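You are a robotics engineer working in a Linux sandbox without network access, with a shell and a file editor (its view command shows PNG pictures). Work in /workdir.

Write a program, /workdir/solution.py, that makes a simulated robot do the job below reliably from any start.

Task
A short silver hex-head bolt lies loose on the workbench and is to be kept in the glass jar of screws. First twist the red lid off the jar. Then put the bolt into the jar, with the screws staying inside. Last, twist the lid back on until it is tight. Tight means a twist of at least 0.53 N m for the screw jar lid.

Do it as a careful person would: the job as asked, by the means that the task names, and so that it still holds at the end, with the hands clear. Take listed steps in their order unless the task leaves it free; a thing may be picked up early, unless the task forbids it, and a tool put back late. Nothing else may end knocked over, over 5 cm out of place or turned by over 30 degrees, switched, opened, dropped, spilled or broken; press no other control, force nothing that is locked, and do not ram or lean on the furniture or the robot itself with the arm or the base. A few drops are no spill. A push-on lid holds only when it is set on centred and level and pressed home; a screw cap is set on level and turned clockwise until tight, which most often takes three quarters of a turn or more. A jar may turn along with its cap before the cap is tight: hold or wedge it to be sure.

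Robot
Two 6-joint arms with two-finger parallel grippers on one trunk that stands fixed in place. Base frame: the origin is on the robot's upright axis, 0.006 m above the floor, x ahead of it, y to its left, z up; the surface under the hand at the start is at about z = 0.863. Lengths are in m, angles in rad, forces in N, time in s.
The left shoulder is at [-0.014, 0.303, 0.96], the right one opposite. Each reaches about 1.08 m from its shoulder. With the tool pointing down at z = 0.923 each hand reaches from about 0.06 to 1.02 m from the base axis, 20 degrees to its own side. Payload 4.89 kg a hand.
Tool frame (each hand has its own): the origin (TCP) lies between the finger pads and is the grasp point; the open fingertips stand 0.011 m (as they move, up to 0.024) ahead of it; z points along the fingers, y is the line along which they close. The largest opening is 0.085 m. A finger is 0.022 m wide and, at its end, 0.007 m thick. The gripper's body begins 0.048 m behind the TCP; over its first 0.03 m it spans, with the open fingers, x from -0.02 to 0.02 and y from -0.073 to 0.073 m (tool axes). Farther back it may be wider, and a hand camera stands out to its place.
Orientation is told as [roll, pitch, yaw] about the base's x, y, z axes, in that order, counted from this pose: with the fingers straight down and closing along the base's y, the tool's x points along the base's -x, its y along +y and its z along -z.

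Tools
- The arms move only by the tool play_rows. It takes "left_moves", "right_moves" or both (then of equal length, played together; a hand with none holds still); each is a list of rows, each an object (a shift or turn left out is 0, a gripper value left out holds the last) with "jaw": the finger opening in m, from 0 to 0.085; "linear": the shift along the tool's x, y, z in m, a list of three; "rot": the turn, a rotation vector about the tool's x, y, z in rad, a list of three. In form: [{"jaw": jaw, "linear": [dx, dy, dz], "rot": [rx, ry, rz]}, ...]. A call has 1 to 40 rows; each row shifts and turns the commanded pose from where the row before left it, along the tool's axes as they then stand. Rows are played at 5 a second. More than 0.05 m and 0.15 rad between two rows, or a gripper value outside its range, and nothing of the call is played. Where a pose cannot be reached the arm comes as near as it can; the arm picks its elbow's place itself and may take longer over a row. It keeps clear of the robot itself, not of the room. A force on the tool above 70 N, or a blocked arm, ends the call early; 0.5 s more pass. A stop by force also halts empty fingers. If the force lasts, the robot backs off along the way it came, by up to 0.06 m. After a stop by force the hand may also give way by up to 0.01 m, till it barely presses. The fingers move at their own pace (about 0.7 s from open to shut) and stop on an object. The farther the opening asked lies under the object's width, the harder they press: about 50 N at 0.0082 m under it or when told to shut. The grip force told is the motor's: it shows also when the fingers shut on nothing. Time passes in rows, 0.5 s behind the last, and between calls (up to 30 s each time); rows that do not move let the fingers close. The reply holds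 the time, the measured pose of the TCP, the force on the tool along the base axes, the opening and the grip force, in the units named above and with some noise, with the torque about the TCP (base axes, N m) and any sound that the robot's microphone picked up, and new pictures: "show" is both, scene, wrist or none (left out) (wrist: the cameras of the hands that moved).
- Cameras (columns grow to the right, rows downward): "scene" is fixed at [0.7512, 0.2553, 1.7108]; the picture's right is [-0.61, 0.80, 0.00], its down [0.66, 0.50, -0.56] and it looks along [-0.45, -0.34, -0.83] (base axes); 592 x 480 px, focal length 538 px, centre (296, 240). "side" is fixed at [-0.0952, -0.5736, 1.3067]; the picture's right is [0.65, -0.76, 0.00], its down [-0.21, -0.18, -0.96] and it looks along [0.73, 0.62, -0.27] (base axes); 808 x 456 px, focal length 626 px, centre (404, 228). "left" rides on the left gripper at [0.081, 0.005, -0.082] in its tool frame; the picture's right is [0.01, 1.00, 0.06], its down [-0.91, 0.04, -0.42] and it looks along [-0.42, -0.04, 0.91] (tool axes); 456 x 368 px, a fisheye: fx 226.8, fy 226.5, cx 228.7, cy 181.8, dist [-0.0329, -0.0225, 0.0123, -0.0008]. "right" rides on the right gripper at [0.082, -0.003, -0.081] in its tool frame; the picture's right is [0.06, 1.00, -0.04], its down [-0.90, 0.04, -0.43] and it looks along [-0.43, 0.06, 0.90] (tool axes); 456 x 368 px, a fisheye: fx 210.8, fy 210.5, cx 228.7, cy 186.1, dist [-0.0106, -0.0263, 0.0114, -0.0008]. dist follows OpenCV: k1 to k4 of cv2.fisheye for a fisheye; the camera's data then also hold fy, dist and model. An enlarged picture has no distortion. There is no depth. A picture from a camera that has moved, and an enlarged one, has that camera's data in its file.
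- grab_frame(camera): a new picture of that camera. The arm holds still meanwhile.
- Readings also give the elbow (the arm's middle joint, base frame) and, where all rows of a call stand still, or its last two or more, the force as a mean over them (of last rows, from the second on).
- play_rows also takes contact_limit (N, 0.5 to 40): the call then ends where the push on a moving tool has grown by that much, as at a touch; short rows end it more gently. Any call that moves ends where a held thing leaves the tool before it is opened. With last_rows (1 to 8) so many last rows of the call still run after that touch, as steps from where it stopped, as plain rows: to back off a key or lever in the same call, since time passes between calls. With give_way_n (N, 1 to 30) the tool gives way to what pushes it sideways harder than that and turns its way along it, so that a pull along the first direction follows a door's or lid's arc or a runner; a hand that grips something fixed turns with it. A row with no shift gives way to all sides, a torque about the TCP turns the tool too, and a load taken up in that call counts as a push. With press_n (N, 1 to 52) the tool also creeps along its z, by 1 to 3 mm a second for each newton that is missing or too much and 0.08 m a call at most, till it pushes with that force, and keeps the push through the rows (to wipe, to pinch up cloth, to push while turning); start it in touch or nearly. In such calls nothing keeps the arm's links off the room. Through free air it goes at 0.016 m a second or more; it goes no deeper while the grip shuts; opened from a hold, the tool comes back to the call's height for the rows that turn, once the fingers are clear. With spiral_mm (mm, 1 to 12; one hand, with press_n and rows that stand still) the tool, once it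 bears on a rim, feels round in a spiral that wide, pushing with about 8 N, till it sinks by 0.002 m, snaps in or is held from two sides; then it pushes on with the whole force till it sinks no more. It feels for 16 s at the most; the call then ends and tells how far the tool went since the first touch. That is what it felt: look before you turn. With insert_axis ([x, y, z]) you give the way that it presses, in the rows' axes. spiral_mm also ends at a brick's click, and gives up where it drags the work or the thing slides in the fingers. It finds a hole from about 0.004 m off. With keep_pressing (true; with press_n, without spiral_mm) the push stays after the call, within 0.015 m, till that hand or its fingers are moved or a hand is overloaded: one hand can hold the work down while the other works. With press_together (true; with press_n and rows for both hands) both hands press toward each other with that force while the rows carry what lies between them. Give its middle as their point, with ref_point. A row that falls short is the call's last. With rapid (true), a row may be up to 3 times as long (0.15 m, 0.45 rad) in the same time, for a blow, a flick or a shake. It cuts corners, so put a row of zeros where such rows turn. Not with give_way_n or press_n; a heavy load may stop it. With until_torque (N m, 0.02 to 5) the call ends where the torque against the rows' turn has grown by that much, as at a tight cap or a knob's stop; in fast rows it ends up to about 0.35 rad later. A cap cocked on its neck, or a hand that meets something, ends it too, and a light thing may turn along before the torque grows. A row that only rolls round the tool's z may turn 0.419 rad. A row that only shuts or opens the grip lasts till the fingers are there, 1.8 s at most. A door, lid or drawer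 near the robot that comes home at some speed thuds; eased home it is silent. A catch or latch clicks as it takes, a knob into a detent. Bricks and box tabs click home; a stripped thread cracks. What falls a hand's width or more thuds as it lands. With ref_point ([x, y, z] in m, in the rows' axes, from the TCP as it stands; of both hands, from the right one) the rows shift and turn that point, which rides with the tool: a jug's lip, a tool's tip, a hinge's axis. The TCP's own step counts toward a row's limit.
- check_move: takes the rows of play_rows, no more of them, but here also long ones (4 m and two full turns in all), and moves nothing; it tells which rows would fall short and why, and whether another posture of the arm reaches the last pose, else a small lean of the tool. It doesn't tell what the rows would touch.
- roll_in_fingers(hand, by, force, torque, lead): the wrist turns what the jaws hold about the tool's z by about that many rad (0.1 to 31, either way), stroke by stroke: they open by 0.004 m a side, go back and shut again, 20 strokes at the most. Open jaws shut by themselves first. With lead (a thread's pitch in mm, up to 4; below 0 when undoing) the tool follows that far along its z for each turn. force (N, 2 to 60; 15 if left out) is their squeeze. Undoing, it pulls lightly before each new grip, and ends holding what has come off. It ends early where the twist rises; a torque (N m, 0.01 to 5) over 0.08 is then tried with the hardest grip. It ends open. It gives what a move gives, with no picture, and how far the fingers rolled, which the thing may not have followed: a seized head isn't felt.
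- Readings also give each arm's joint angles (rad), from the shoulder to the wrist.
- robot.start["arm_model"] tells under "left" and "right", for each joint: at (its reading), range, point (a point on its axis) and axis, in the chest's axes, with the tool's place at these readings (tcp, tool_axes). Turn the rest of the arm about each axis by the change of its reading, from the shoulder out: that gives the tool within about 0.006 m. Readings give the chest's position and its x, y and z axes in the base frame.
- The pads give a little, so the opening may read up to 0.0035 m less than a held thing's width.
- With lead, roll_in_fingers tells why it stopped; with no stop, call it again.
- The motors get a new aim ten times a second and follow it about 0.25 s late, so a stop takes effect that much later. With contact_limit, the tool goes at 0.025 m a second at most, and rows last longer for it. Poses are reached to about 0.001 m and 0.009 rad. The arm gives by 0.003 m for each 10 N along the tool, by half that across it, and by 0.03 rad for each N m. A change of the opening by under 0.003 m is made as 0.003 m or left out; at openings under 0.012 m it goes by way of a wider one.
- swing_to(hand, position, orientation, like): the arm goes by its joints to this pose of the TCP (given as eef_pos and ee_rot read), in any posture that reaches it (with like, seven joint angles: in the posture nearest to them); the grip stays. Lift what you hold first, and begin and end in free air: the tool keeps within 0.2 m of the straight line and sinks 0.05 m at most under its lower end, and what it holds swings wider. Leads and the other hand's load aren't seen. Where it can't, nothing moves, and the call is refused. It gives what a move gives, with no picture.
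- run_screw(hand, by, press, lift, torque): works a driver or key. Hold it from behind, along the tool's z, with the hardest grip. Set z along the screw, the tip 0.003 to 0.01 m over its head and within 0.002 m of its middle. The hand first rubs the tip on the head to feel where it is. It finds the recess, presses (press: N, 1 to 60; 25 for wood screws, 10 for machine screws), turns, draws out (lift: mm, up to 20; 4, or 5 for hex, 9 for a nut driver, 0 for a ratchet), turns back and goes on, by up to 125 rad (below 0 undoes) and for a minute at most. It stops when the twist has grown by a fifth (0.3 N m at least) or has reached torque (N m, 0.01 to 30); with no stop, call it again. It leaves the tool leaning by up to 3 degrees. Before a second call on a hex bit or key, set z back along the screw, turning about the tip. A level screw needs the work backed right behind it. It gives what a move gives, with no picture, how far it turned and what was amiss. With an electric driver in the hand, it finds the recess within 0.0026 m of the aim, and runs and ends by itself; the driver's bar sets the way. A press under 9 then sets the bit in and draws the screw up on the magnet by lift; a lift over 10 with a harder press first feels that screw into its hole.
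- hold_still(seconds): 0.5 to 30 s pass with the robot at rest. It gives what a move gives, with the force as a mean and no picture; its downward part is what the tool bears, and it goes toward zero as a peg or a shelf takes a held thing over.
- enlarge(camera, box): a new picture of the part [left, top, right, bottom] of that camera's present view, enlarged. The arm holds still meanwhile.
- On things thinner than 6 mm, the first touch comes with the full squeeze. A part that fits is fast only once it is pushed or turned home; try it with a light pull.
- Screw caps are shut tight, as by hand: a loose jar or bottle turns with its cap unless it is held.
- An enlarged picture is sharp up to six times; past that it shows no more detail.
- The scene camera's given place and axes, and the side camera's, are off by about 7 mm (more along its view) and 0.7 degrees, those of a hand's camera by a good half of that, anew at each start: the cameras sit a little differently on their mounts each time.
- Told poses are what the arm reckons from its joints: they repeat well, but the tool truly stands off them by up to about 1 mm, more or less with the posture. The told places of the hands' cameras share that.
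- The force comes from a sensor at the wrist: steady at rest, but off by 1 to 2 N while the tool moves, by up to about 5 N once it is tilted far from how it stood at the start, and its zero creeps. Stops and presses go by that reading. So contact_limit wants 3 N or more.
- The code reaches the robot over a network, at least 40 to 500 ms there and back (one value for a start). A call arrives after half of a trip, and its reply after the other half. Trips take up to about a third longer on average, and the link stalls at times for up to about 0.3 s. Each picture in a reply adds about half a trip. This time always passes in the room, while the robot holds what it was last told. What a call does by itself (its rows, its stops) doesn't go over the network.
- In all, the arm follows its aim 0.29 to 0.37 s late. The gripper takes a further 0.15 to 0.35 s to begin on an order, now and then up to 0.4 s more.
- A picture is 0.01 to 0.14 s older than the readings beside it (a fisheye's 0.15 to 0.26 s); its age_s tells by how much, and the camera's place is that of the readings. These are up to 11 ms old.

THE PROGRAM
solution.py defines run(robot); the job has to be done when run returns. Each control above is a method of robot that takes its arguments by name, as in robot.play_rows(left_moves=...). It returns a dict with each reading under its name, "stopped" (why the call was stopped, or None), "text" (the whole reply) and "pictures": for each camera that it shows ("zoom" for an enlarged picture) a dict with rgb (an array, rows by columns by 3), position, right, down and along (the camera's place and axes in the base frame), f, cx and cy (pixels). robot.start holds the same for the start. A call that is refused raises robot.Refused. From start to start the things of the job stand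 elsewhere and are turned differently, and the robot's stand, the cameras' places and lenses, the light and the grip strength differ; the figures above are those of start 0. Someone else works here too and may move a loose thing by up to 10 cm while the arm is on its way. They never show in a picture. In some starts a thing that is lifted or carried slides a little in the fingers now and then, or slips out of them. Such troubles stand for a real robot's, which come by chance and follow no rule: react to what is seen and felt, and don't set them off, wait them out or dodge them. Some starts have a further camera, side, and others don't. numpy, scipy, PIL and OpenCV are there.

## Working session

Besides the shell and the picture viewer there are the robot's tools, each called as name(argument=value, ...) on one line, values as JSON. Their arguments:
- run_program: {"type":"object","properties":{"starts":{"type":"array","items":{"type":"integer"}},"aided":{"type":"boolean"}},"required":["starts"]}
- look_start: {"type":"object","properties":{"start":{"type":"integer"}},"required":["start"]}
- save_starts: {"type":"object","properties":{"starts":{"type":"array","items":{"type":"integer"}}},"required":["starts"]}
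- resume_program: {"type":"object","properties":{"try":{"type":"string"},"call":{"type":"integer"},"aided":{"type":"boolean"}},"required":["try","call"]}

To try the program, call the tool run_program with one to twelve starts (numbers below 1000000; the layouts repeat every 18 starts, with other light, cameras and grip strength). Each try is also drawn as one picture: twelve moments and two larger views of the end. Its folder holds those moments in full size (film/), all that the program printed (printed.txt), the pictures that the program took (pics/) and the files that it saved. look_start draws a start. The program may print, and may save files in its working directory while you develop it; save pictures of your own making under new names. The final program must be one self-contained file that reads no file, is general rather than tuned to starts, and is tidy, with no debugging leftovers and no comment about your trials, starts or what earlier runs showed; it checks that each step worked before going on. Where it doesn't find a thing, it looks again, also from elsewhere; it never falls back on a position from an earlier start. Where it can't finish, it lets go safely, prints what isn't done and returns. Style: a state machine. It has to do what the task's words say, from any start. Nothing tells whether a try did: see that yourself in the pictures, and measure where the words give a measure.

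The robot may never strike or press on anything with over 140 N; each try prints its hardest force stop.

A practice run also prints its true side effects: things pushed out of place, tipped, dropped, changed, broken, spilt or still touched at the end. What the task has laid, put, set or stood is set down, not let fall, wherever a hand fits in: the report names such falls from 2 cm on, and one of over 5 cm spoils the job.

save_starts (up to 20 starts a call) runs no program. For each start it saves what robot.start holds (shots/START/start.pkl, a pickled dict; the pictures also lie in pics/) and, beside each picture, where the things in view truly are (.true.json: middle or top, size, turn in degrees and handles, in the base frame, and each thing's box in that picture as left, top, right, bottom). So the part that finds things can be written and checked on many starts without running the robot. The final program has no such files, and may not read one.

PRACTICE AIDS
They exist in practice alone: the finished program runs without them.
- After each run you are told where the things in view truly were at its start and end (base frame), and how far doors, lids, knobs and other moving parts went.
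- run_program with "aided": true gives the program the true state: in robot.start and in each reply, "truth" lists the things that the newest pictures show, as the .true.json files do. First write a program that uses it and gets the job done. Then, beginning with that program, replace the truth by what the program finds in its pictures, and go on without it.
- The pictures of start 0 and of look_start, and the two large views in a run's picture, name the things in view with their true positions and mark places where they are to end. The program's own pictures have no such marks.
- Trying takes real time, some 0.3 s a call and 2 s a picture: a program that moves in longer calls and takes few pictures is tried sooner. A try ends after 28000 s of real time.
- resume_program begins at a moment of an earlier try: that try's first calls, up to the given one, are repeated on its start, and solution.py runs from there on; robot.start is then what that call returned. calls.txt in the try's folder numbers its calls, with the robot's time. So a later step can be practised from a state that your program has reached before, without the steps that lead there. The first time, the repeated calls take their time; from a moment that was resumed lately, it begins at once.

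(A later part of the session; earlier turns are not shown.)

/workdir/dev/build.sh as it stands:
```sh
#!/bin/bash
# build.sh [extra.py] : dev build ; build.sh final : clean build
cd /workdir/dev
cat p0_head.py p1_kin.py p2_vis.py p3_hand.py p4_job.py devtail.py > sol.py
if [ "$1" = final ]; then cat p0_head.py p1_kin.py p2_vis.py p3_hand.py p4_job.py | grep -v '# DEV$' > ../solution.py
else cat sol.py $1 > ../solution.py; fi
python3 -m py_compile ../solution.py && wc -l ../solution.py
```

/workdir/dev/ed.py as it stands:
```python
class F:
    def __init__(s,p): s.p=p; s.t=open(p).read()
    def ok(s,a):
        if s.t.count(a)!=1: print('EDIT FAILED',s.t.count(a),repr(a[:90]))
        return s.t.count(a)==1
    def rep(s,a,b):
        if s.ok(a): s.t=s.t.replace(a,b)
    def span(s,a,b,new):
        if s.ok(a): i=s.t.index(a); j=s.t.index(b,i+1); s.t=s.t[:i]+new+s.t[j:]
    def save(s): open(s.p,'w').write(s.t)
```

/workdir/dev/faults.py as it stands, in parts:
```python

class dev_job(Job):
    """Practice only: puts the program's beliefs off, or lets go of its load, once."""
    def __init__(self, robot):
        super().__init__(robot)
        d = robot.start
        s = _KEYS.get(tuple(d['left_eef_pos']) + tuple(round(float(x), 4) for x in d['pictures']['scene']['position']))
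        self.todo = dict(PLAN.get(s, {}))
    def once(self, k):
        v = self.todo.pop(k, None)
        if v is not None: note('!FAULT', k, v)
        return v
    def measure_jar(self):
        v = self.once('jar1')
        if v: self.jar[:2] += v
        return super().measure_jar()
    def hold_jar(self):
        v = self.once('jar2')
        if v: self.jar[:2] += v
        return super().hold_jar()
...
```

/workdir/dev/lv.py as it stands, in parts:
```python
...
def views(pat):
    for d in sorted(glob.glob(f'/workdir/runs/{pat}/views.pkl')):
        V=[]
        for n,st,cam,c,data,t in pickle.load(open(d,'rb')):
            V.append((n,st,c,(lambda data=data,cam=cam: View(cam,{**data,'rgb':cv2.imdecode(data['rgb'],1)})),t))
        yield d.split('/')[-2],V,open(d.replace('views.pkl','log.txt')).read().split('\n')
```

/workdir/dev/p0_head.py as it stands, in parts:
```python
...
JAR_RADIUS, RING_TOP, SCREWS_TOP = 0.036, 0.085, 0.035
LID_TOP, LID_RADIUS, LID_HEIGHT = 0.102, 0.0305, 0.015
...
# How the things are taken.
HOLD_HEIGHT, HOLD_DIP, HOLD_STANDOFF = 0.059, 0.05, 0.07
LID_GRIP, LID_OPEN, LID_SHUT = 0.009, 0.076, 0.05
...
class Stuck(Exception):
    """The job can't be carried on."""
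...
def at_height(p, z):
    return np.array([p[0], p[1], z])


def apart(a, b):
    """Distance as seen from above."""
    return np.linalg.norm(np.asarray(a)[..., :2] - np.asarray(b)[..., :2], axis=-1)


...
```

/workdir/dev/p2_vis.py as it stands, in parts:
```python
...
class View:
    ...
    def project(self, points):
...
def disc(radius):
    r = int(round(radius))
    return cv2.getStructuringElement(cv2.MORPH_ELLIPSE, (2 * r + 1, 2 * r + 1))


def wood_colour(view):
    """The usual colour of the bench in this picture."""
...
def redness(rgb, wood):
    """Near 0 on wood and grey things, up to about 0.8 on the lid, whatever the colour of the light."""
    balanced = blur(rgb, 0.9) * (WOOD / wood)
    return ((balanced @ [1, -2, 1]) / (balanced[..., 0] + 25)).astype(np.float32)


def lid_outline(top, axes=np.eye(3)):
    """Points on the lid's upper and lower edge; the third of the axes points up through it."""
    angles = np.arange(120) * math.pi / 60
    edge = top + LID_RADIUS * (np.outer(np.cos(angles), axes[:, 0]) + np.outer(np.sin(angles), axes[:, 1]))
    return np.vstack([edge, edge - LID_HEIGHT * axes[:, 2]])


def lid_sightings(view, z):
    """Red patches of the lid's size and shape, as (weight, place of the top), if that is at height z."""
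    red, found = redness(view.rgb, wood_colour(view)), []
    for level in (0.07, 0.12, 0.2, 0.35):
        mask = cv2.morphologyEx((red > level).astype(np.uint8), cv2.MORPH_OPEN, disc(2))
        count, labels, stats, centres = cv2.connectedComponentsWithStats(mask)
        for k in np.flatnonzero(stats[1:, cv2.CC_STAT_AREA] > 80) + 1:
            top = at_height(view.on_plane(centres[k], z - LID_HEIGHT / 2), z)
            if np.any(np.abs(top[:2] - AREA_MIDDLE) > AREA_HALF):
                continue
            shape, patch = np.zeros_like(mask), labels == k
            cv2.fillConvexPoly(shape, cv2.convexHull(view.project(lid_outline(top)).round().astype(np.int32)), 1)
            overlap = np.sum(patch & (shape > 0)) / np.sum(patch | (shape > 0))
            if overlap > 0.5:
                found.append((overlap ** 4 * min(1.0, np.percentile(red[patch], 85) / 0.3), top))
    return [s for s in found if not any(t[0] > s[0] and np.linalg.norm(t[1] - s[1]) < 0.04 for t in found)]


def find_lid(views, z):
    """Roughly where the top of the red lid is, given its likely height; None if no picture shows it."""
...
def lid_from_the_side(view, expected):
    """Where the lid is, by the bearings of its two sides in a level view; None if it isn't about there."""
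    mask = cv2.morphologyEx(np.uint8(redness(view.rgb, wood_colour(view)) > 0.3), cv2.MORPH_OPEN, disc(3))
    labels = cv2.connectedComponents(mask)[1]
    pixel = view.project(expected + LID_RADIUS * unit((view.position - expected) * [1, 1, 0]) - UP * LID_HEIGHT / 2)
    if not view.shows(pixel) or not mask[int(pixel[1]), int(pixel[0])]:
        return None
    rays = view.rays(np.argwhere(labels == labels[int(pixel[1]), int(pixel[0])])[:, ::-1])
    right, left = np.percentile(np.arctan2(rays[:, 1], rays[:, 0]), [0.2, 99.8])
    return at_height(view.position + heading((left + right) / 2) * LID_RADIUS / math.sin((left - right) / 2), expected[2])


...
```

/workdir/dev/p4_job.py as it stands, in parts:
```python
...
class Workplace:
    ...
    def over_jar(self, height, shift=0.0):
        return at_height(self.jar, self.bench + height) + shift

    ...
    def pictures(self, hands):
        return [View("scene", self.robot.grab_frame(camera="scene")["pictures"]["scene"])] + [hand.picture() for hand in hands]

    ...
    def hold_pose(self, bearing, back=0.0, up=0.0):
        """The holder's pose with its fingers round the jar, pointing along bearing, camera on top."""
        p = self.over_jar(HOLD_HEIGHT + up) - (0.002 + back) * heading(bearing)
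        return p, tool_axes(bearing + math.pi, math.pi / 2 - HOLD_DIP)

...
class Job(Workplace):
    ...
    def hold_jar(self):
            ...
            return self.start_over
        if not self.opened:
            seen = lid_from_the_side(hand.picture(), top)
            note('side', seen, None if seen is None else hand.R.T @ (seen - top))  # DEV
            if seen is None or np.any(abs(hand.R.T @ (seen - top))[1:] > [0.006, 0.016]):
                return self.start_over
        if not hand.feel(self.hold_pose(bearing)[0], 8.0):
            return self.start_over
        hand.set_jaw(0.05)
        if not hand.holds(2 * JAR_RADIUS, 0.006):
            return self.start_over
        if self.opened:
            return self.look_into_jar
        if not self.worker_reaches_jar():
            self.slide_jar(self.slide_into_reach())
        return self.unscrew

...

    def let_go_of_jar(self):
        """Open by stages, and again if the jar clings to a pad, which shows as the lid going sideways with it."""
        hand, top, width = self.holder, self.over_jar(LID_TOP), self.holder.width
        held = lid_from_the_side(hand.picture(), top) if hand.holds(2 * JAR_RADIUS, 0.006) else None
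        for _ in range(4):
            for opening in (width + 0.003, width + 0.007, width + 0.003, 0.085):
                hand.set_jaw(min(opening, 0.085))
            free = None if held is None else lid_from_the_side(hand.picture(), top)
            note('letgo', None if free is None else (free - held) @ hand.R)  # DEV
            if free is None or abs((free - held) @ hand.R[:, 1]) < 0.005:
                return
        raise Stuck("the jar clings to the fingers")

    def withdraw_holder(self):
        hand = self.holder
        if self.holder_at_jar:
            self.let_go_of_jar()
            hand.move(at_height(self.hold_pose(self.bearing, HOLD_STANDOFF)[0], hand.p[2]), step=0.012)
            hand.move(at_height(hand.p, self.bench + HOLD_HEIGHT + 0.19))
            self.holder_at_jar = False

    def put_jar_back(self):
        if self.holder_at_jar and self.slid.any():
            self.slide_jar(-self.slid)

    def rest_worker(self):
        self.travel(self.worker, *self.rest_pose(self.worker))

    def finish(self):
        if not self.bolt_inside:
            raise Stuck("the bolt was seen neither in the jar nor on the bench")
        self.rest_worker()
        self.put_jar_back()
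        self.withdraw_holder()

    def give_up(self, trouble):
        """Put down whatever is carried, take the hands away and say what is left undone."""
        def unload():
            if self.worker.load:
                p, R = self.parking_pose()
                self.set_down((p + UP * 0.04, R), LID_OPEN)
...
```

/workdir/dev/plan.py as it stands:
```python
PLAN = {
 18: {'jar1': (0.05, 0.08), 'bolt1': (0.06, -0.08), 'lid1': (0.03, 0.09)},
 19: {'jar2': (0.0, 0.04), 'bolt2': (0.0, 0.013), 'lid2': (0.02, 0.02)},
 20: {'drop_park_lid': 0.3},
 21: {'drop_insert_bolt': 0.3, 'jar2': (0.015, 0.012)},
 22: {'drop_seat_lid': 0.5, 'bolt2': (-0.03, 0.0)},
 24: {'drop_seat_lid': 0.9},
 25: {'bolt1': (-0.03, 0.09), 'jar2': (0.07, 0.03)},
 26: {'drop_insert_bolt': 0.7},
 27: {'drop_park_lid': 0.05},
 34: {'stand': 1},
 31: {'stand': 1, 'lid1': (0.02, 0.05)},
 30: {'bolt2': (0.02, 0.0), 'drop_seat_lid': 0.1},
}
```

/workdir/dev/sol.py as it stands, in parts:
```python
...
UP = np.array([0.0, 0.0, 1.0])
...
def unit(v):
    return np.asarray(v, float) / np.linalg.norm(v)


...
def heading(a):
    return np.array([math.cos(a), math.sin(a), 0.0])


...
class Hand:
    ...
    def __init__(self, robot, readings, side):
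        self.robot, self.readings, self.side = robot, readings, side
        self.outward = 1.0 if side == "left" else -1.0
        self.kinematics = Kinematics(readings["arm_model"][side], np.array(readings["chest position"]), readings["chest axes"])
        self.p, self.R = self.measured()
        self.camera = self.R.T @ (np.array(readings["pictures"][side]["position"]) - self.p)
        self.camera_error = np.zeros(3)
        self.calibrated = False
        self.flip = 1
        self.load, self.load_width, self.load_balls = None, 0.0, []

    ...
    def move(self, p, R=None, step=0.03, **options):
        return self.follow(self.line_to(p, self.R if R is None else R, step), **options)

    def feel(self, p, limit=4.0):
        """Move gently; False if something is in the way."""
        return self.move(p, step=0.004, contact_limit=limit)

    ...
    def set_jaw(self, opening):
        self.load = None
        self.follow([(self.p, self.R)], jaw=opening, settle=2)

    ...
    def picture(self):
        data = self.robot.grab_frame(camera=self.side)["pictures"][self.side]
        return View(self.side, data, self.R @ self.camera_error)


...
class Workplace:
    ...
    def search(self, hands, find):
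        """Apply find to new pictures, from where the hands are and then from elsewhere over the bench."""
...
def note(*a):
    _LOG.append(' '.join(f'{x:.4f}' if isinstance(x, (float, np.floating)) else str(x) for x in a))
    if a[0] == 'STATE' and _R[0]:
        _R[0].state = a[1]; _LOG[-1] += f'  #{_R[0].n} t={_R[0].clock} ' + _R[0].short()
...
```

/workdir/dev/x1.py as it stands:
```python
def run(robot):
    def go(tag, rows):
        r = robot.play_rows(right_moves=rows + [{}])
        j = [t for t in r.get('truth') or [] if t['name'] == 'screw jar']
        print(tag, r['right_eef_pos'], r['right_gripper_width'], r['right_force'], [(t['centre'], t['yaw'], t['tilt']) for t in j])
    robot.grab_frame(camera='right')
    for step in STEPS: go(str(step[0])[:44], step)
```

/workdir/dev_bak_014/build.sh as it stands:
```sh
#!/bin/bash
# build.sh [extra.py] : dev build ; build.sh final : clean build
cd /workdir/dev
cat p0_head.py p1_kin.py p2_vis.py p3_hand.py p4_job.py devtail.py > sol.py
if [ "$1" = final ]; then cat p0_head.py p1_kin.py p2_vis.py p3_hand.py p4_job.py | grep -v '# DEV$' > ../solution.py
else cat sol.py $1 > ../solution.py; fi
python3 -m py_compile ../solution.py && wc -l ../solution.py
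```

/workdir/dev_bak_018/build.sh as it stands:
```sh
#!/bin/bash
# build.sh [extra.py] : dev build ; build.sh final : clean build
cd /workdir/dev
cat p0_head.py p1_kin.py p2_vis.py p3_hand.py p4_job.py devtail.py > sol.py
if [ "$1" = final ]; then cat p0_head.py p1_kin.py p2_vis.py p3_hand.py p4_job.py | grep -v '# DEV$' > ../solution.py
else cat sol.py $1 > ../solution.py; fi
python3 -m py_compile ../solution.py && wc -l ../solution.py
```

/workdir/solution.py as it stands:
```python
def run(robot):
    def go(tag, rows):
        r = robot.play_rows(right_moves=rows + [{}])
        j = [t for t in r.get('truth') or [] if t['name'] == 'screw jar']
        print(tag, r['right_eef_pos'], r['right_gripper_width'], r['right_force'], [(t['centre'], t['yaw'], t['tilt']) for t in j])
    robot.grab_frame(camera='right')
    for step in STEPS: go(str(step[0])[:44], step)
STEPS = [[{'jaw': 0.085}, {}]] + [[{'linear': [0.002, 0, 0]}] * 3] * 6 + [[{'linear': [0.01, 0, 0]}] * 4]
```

```bash
cd /workdir && cat dev/x1.py > solution.py; cat >> solution.py <<'EOF'
O, C = [{'jaw': 0.085}, {}], [{'jaw': 0.05}, {}]
STEPS = [O, [{'linear': [0, 0, -0.005]}] * 2, [{'linear': [0, 0.004, 0]}] * 1, C, [{'linear': [0, 0, 0.005]}] * 3, O, [{'linear': [0, 0, -0.005]}] * 2, [{}] * 5,
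         [{'rot': [0.05, 0, 0]}] * 4, [{'linear': [0, 0, -0.005]}] * 2, [{}] * 5, C, O, [{'linear': [0, 0, -0.005]}] * 2, [{}] * 5]
EOF
```

```text
(no output)
```

resume_program(try="019_start30", call=138, aided=true)

```text
start 30: the program ran to its end; ended at 388 s after 16 calls; force stops 0; side effects: none; picture: runs/021_start30/film.png
truly, at the start (base frame, m): screw jar middle [0.484, -0.305, 0.911], turned 177.0 degrees; short hex bolt middle [0.592, 0.239, 0.87], turned -109.0 degrees; screw jar lid middle [0.484, -0.305, 0.956], turned 177.0 degrees
truly, at the end (base frame, m): screw jar middle [0.468, -0.313, 0.911], turned 173.0 degrees; short hex bolt middle [0.465, -0.322, 0.894], turned -143.0 degrees; screw jar lid middle [0.468, -0.313, 0.956], turned -130.0 degrees; cork sanding block middle [0.675, -0.431, 0.878], turned 6.0 degrees; pine block middle [0.723, -0.334, 0.882], turned -10.0 degrees; oak block middle [0.729, -0.244, 0.882], turned -3.0 degrees; beech block middle [0.736, -0.155, 0.882], turned 0.0 degrees; joiner bench bit drawer middle [0.614, -0.063, 0.676], slid to 0.0 (shut 0.0, open 0.336); cordless screwdriver bit middle [0.794, -0.511, 1.027], turned to -0.0 degrees (shut 0.0, open 360.0); wooden smoothing plane middle [0.721, -0.635, 0.917], turned 91.0 degrees; joiner mallet middle [0.887, -0.074, 0.89], turned 171.0 degrees
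truly, parts that move: joiner bench bit drawer slides from 0 (shut) to 336 (open) mm: 0 at the start, 0 to 0 on the way, 0 at the end; cordless screwdriver bit turns from 0 (shut) to 360 (open) degrees: -0 at the start, -0 to -0 on the way, -0 at the end
{'jaw': 0.085} [0.4815, -0.3052, 0.9213] 0.0848 [1.2, -1.2, -0.2] [([0.47, -0.31, 0.911], 176.0, 0)]
{'linear': [0, 0, -0.005]} [0.4724, -0.3016, 0.9224] 0.0848 [1.0, -1.3, -0.5] [([0.462, -0.306, 0.911], 175.0, 0)]
{'linear': [0, 0.004, 0]} [0.4705, -0.3051, 0.9225] 0.0848 [0.8, -1.9, 0.1] [([0.455, -0.308, 0.911], 175.0, 0)]
{'jaw': 0.05} [0.4705, -0.3051, 0.9224] 0.0699 [0.4, -1.2, 1.5] [([0.46, -0.302, 0.911], 177.0, 0)]
{'linear': [0, 0, 0.005]} [0.4847, -0.3107, 0.9222] 0.0699 [1.4, -1.3, 7.9] [([0.475, -0.307, 0.911], 177.0, 0)]
{'jaw': 0.085} [0.4846, -0.3108, 0.9222] 0.0852 [0.8, -1.4, -0.4] [([0.474, -0.308, 0.911], 177.0, 0)]
{'linear': [0, 0, -0.005]} [0.4758, -0.3074, 0.9216] 0.0852 [1.2, -1.0, -0.5] [([0.474, -0.308, 0.911], 177.0, 0)]
{} [0.4757, -0.3074, 0.9216] 0.0852 [0.9, -0.8, -0.6] [([0.474, -0.308, 0.911], 177.0, 0)]
{'rot': [0.05, 0, 0]} [0.4758, -0.307, 0.9216] 0.0852 [0.5, -1.2, -0.8] [([0.474, -0.308, 0.911], 177.0, 0)]
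{'linear': [0, 0, -0.005]} [0.4656, -0.3055, 0.9217] 0.0852 [0.6, -1.1, -0.4] [([0.474, -0.308, 0.911], 177.0, 0)]
{} [0.4657, -0.3055, 0.9217] 0.0852 [1.0, -1.3, -0.3] [([0.474, -0.308, 0.911], 177.0, 0)]
{'jaw': 0.05} [0.4656, -0.3055, 0.9218] 0.0712 [0.5, -1.6, -0.2] [([0.475, -0.307, 0.911], 178.0, 0)]
{'jaw': 0.085} [0.4656, -0.3055, 0.9216] 0.0852 [0.5, -1.0, -2.0] [([0.471, -0.314, 0.911], 174.0, 0)]
{'linear': [0, 0, -0.005]} [0.4557, -0.3043, 0.9227] 0.0852 [0.9, -1.2, -0.3] [([0.468, -0.313, 0.911], 173.0, 0)]
{} [0.4557, -0.3043, 0.9226] 0.0852 [0.9, -1.4, 0.0] [([0.468, -0.313, 0.911], 173.0, 0)]
```

```bash
cd /workdir/dev && cat > edit.py <<'EOF'
from ed import F
f=F('p4_job.py')
f.span('    def let_go_of_jar(self):','    def put_jar_back','''    def let_go_of_jar(self):
        """Open the holder and back off by stages. False if the jar came along, and was gripped again and put back."""
        hand, start = self.holder, self.holder.p
        red_part = self.over_jar(LID_TOP if self.lid is None else RING_TOP + 0.005)
        hand.set_jaw(0.085)
        first = lid_from_the_side(hand.picture(), red_part)
        for p in np.linspace(start, at_height(self.hold_pose(self.bearing, HOLD_STANDOFF)[0], start[2]), 4)[1:]:
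            hand.move(p, step=0.012, settle=2)
            seen = lid_from_the_side(hand.picture(), red_part)
            note('letgo', None if seen is None or first is None else (seen - first) @ hand.R)  # DEV
            if first is not None and seen is not None and apart(seen, first) > 0.008 + 0.1 * apart(p, start):
                hand.feel(start + seen - first, 8.0)
                hand.set_jaw(JAR_SHUT)
                hand.feel(start, 15.0)
                return False
        return True

    def withdraw_holder(self):
        hand = self.holder
        if self.holder_at_jar:
            if not any(self.let_go_of_jar() for _ in range(self.MOST_VISITS)):
                hand.set_jaw(0.085)
                raise Stuck("the jar keeps coming along with the open hand")
            hand.move(at_height(hand.p, self.bench + HOLD_HEIGHT + 0.19))
            self.holder_at_jar = False

''')
f.rep('hand.set_jaw(0.05)','hand.set_jaw(JAR_SHUT)')
f.save()
f=F('p0_head.py')
f.rep('HOLD_HEIGHT, HOLD_DIP, HOLD_STANDOFF = 0.059, 0.05, 0.07','HOLD_HEIGHT, HOLD_DIP, HOLD_STANDOFF, JAR_SHUT = 0.059, 0.05, 0.07, 0.05')
f.save()
f=F('p2_vis.py')
f.span('    """Where the lid is, by the bearings','    right, left = ','''    """Where the lid or the neck's ring is, by the bearings of its two sides in a level view; None if it isn't about there."""
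    mask = cv2.morphologyEx(np.uint8(redness(view.rgb, wood_colour(view)) > 0.3), cv2.MORPH_OPEN, disc(3))
    labels = cv2.connectedComponents(mask)[1]
    there = labels[lid_shape(view, expected)]
    if np.count_nonzero(there) <= 0.15 * len(there):
        return None
    rays = view.rays(np.argwhere(labels == np.argmax(np.bincount(there[there > 0])))[:, ::-1])
''')
f.rep('''def lid_sightings(view, z):''','''def lid_shape(view, top):
    """The pixels that the level lid would cover."""
    hull = cv2.convexHull(view.project(lid_outline(top)).round().astype(np.int32))
    return cv2.fillConvexPoly(np.zeros(view.rgb.shape[:2], np.uint8), hull, 1) > 0


def lid_sightings(view, z):''')
f.span('            shape, patch = np.zeros_like(mask)','            if overlap > 0.5','''            shape, patch = lid_shape(view, top), labels == k
            overlap = np.sum(patch & shape) / np.sum(patch | shape)
''')
f.save()
EOF
python3 edit.py; cat e5.py; cat lv.py
```

```text
class dev_job:
    def __init__(self, robot):
        self.robot = robot
    def run(self):
        r = self.robot
        def shot():
            r.enlarge(camera='left', box=[180, 170, 290, 280])
        r.play_rows(left_moves=[{'jaw': 0.0}, {}, {}]); shot()
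        R = Rotation.from_euler("xyz", r.start['left_ee_rot']).as_matrix() @ DOWN
        for k in range(5):
            r.play_rows(left_moves=[{'linear': (R.T @ UP * 0.01).tolist()}] * 3); shot()
            r.play_rows(left_moves=[{}] * 40); shot()
import pickle,glob,re,cv2,numpy as np,sol
from sol import *
def views(pat):
    for d in sorted(glob.glob(f'/workdir/runs/{pat}/views.pkl')):
        V=[]
        for n,st,cam,c,data,t in pickle.load(open(d,'rb')):
            V.append((n,st,c,(lambda data=data,cam=cam: View(cam,{**data,'rgb':cv2.imdecode(data['rgb'],1)})),t))
        yield d.split('/')[-2],V,open(d.replace('views.pkl','log.txt')).read().split('\n')
```

```bash
cd /workdir/dev && ./build.sh && cat > t15.py <<'EOF'
from lv import *
import ast
out={'hold':[],'shut':[],'open':[]}
for name,V,L in views('01[489]_*'):
    for n,st,c,mk,t in V:
        if c!='right': continue
        v=mk()
        if v.axes[2][2]<-.7 or v.position[2]>1.05: continue
        J=t['screw jar']['centre']; shut=apart(t['screw jar lid']['centre'],J)<.01
        top=at_height(J,J[2]-.049+(LID_TOP if shut else RING_TOP+.005)); s=lid_from_the_side(v,top); f=unit(v.axes[2]*[1,1,0])
        out['open' if not shut else 'hold' if st=='hold_jar' else 'shut'].append(None if s is None else (round((s-top)@f*1000),round((s-top)@np.cross(UP,f)*1000)))
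for k,v in out.items(): print(k,v)
EOF
python3 t15.py; python3 - <<'EOF'
import pickle
d=pickle.load(open('/workdir/shots/30/start.pkl','rb'))
open('/workdir/dev/e5.py','w').write('_ARM = '+repr(d['arm_model'])+'''
class dev_job(Job):
    def __init__(self, robot):
        pics = {s: robot.grab_frame(camera=s)['pictures'][s] for s in ('left', 'right')}
        robot.start = {'arm_model': _ARM, **robot.start, 'pictures': pics}
        super().__init__(robot)
        self.bench, self.bearing, self.holder_at_jar, self.holder.flip = 0.8621, -0.35, True, -1
        self.jar = at_height(self.holder.p + 0.002 * heading(self.bearing), self.bench)
    def run(self):
        self.withdraw_holder()
''')
EOF
./build.sh e5.py
```

```text
1503 ../solution.py
hold [(-1, 5), (-5, -3), (-1, 1), (4, 5), (5, 5), (2, 1), (3, 4), (3, 0), (-2, 2), (0, 4), (9, 1), (5, -4), (-5, -2), (2, 1), (9, 1), (-3, 2), (-4, 1), (-3, 1), (4, -1), (3, 2), (6, 3), (5, 0), (-12, -1), (2, 4), (1, 3), (2, 1), (8, 1), (-4, 1), (5, 5), (2, 1), (4, -1), (1, 0), (6, 3), (3, 3), (0, 3)]
shut [(-10, 1), (-5, 4), (-8, -2), (-4, 1), (-2, 0), (1, 1), (3, 0), (3, 0), (-14, -1), (-13, -2), (-4, 1), (-1, 3), (1, 0), (3, 1), (7, 2), (7, 1), (6, 2), (-5, 0), (-5, 0), (3, 3), (4, 4), (3, 1), (3, 0), (2, 0), (3, 0), (1, 0), (2, 0), (4, 3), (4, 3), (3, 2), (4, 2), (-4, 2), (-1, 3)]
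open [None, None, None, (-6, 1), None, None, None, None]
1513 ../solution.py
```

resume_program(try="019_start30", call=138, aided=true)

```text
start 30: the program ran to its end; ended at 383 s after 18 calls; force stops 0; side effects: short hex bolt does not stay where it was left; picture: runs/022_start30/film.png
truly, at the start (base frame, m): screw jar middle [0.484, -0.305, 0.911], turned 177.0 degrees; short hex bolt middle [0.592, 0.239, 0.87], turned -109.0 degrees; screw jar lid middle [0.484, -0.305, 0.956], turned 177.0 degrees
truly, at the end (base frame, m): screw jar middle [0.47, -0.302, 0.911], turned 177.0 degrees; short hex bolt middle [0.468, -0.311, 0.894], turned -139.0 degrees; screw jar lid middle [0.47, -0.302, 0.956], turned -126.0 degrees; cork sanding block middle [0.675, -0.431, 0.878], turned 6.0 degrees; pine block middle [0.723, -0.334, 0.882], turned -10.0 degrees; oak block middle [0.729, -0.244, 0.882], turned -3.0 degrees; beech block middle [0.736, -0.155, 0.882], turned 0.0 degrees
truly, parts that move: joiner bench bit drawer slides from 0 (shut) to 336 (open) mm: 0 at the start, 0 to 0 on the way, 0 at the end; cordless screwdriver bit turns from 0 (shut) to 360 (open) degrees: -0 at the start, -0 to -0 on the way, -0 at the end; joiner bench fixings drawer slides from 0 (shut) to 336 (open) mm: 0 at the start, 0 to 0 on the way, 0 at the end
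```

```bash
cd /workdir && ./lg 22 30 v | sed 's/bolt\[[^ ]* //; s/lid\[.*//' | cut -c1-160
```

```text
  .3 361.1 r n3 [.4816,-.3053,.9219] q6 .042 w.0848 g.0 f[1.0,-1.4,-.5] tz.17 J[.469,-.309,.911]y176t0  
  .5 363.6 r n4 [.4593,-.2976,.9219] q6 .047 w.0848 g.0 f[1.2,-1.7,-.3] tz.19 J[.446,-.301,.911]y172t0  
letgo [-.0012  .0002 -.024 ]
  .7 365.4 r n1 [.4587,-.2969,.9219] q6 .047 w.0848 g.1 f[.9,-2.2,-.2] tz.22 J[.444,-.3,.911]y173t0  
  .8 367.6 r n3 [.4589,-.2968,.922] q6 .049 w.0699 g47.2 f[.4,-1.2,.7] tz.15 J[.448,-.293,.911]y177t0  
  .9 370.0 r n7 [.4813,-.3055,.922] q6 .042 w.0699 g47.3 f[.5,-1.4,-.5] tz.19 J[.47,-.302,.911]y177t0  
  .10 372.2 r n3 [.4811,-.3056,.922] q6 .042 w.0852 g.0 f[.3,-1.5,-.5] tz.21 J[.47,-.302,.911]y177t0  
  .12 374.7 r n4 [.459,-.2978,.9221] q6 .047 w.0852 g.0 f[1.3,-1.7,-.5] tz.19 J[.47,-.302,.911]y177t0  
letgo [ .0001 -.0001  .0012]
  .14 377.1 r n4 [.437,-.2896,.9218] q6 .054 w.0852 g.1 f[.7,-1.4,-.3] tz.18 J[.47,-.302,.911]y177t0  
letgo [ .     -.      .0009]
  .16 379.5 r n4 [.4156,-.2817,.9219] q6 .063 w.0852 g.1 f[1.3,-1.7,-.2] tz.19 J[.47,-.302,.911]y177t0  
letgo [.     .0006 .0009]
  .18 382.6 r n7 [.415,-.281,1.1117] q6 .065 w.0852 g.1 f[1.3,-1.4,-.6] tz.15 J[.47,-.302,.911]y177t0  
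STATE end  #18 t=382.6 J[.47,-.302,.911]y177t0  
cpu .2670
```

```bash
cd /workdir && cat > rel.py <<'EOF'
import sys,re,ast,numpy as np
# bolt relative to the jar after it went in
for a in sys.argv[1:]:
    r,s=a.split(':'); prev=None;out=[]
    for l in open(f'runs/{int(r):03d}_start{s}/log.txt'):
        m=re.match(r'  \.(\d+) ',l); J=re.search(r'jar(\[[^]]*\])y(-?\d+)',l); B=re.search(r'bolt(\[[^]]*\])y(-?\d+)t(\d+)',l)
        if m and J and B:
            d=np.round((np.array(ast.literal_eval(B[1]))-ast.literal_eval(J[1])+[0,0,.049])*1000).astype(int); v=np.r_[d,int(B[2]),int(B[3])]
            if np.hypot(*d[:2])<36 and d[2]<75 and (prev is None or np.any(abs(v-prev)>[1,1,1,3,3])): out.append(f"#{m[1]}:{','.join(map(str,d))}y{v[3]}t{v[4]}"); prev=v
    print(a,*out)
EOF
python3 rel.py 19:30 22:30 14:30 14:27 19:22 19:37 19:38 19:40 19:41 19:42 19:46 19:52 19:53 18:36 18:39 18:50; cat runs/022_start30/calls.txt | tail -3; ls runs/022_start30
```

```text
19:30 #98:0,0,61y-140t48 #99:-2,-8,37y-140t25 #132:-2,-8,33y-142t21 #150:-3,-8,32y-148t22 #151:10,-8,37y-163t35
22:30 #3:-2,-9,33y-140t23 #5:-2,-9,33y-144t23 #8:-1,-9,33y-139t22
14:30 #107:0,-1,61y-110t49 #108:-9,-5,38y-104t34 #154:-10,-4,36y-101t34
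14:27 #135:0,1,58y128t52 #136:-3,8,38y104t37 #160:-1,8,37y103t40 #174:-1,8,36y99t42 #185:0,8,36y95t44
19:22 #91:1,-1,59y96t48 #92:-2,8,36y97t27 #121:-2,7,34y98t24 #135:-2,7,34y94t24
19:37 #73:-1,0,60y65t49 #74:2,7,32y72t7 #105:4,7,31y67t6
19:38 #74:1,0,59y142t49 #75:-5,7,37y142t24 #103:-4,7,37y142t28
19:40 #74:0,0,61y111t49 #75:-6,5,35y121t33
19:41 #134:0,-1,58y112t52 #135:-3,7,36y111t34 #146:-2,7,35y107t33 #173:-3,7,34y110t29
19:42 #88:0,0,60y127t49 #89:-5,7,30y118t5 #110:-6,5,29y118t10 #116:-8,5,29y118t13
19:46 #72:-1,0,60y128t49 #73:-5,6,37y149t25 #94:-4,8,35y150t25 #115:-3,8,33y148t22 #120:-3,9,31y148t18
19:52 #74:-1,1,60y119t49 #75:-3,8,34y117t29 #101:-1,8,32y117t27
19:53 #90:0,-1,58y113t50 #91:-1,7,38y103t27 #94:-3,7,35y100t22 #112:-2,8,30y96t8 #126:-4,8,30y96t9
18:36 #116:-2,0,56y-171t94 #117:-2,-6,46y-49t84 #118:6,-12,44y-41t71 #145:5,-12,43y-35t67
18:39 #118:-2,-1,55y-148t94 #119:2,-1,46y-177t94 #120:5,2,45y90t87 #122:6,4,45y83t83 #125:7,12,43y84t70 #128:5,12,43y94t72 #130:4,13,43y100t74 #138:2,13,43y103t74 #150:4,14,42y101t72
18:50 #87:1,1,52y40t94 #88:-1,6,45y55t97 #89:3,12,43y56t116 #90:6,14,40y53t130
154 379.5 s play_rows
155 379.9 s grab_frame
156 382.6 s play_rows
calls.txt
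film
film.png
log.txt
pics
printed.txt
solution.py
views.pkl
```

```bash
cd /workdir/dev && cp e5.py e6.py && cat >> e6.py <<'EOF'
        for k in range(8):
            r = self.robot.hold_still(seconds=0.7)
            print([(t['centre'], t['yaw'], t['tilt']) for t in r['truth'] if 'bolt' in t['name'] or t['name'] == 'screw jar'])
EOF
./build.sh e6.py
```

```text
1516 ../solution.py
```

resume_program(try="019_start30", call=138, aided=true)

```text
start 30: the program ran to its end; ended at 396 s after 26 calls; force stops 0; side effects: none; picture: runs/023_start30/film.png
truly, at the start (base frame, m): screw jar middle [0.484, -0.305, 0.911], turned 177.0 degrees; short hex bolt middle [0.592, 0.239, 0.87], turned -109.0 degrees; screw jar lid middle [0.484, -0.305, 0.956], turned 177.0 degrees
truly, at the end (base frame, m): screw jar middle [0.47, -0.303, 0.911], turned 177.0 degrees; short hex bolt middle [0.468, -0.312, 0.893], turned -139.0 degrees; screw jar lid middle [0.47, -0.303, 0.956], turned -126.0 degrees; cork sanding block middle [0.675, -0.431, 0.878], turned 6.0 degrees; pine block middle [0.723, -0.334, 0.882], turned -10.0 degrees; oak block middle [0.729, -0.244, 0.882], turned -3.0 degrees; beech block middle [0.736, -0.155, 0.882], turned 0.0 degrees
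truly, parts that move: joiner bench bit drawer slides from 0 (shut) to 336 (open) mm: 0 at the start, 0 to 0 on the way, 0 at the end; cordless screwdriver bit turns from 0 (shut) to 360 (open) degrees: -0 at the start, -0 to -0 on the way, -0 at the end; joiner bench fixings drawer slides from 0 (shut) to 336 (open) mm: 0 at the start, 0 to 0 on the way, 0 at the end
[([0.471, -0.302, 0.911], 177.0, 0), ([0.469, -0.311, 0.894], -139.0, 22)]
[([0.471, -0.302, 0.911], 177.0, 0), ([0.469, -0.311, 0.894], -139.0, 21)]
[([0.471, -0.303, 0.911], 177.0, 0), ([0.469, -0.312, 0.894], -139.0, 21)]
[([0.47, -0.303, 0.911], 177.0, 0), ([0.469, -0.312, 0.894], -139.0, 21)]
[([0.47, -0.303, 0.911], 177.0, 0), ([0.469, -0.312, 0.894], -139.0, 20)]
[([0.47, -0.303, 0.911], 177.0, 0), ([0.469, -0.312, 0.894], -139.0, 20)]
[([0.47, -0.303, 0.911], 177.0, 0), ([0.468, -0.312, 0.893], -139.0, 20)]
[([0.47, -0.303, 0.911], 177.0, 0), ([0.468, -0.312, 0.893], -139.0, 20)]
```

```bash
cd /workdir/dev && cat > edit.py <<'EOF'
from ed import F
f=F('p4_job.py')
f.span('        """Open the holder and back off by stages.','                hand.feel(start + seen','''        """Open the holder and back off by stages. False if the shut jar came along, and was gripped again and put back."""
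        hand, start, top = self.holder, self.holder.p, self.over_jar(LID_TOP)
        hand.set_jaw(0.085)
        first = lid_from_the_side(hand.picture(), top) if self.tight or not self.opened else None
        for p in np.linspace(start, at_height(self.hold_pose(self.bearing, HOLD_STANDOFF)[0], start[2]), 4)[1:]:
            hand.move(p, step=0.012, settle=2)
            seen = None if first is None else lid_from_the_side(hand.picture(), top)
            note('letgo', None if seen is None else (seen - first) @ hand.R)  # DEV
            if seen is not None and apart(seen, first) > 0.008 + 0.1 * apart(p, start):
''')
f.rep('''        self.put_jar_back()
        self.withdraw_holder()

''','''        self.put_jar_back()
        self.withdraw_holder()
        top = find_lid(self.pictures([self.holder]), self.bench + LID_TOP)
        note('lastlook', None if top is None else apart(top, self.jar))  # DEV
        if top is None or apart(top, self.jar) > 0.05:
            raise Stuck("the shut jar isn't seen standing in its place")

''')
f.save()
f=F('p2_vis.py')
f.rep("Where the lid or the neck's ring is, by","Where the lid is, by")
f.save()
open('plan.py','w').write('''PLAN = {
 20: {'drop_park_lid': 0.3},
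 21: {'drop_insert_bolt': 0.6},
 23: {'drop_insert_bolt': 0.8, 'miss_relay_bolt': (0.0, 0.013)},
 24: {'drop_seat_lid': 0.9},
 26: {'drop_insert_bolt': 0.7},
 27: {'drop_insert_bolt': 0.5},
 28: {'drop_seat_lid': 0.5},
 29: {'drop_insert_bolt': 0.95},
 31: {'drop_insert_bolt': 0.75},
 32: {'drop_relay_bolt': 0.5, 'drop_insert_bolt': 0.45},
 33: {'drop_seat_lid': 0.3, 'drop_insert_bolt': 0.65},
 48: {'drop_insert_bolt': 0.85},
}
''')
EOF
python3 edit.py; cat keys.py plan.py faults.py > e4.py; ./build.sh e4.py
```

```text
1569 ../solution.py
```

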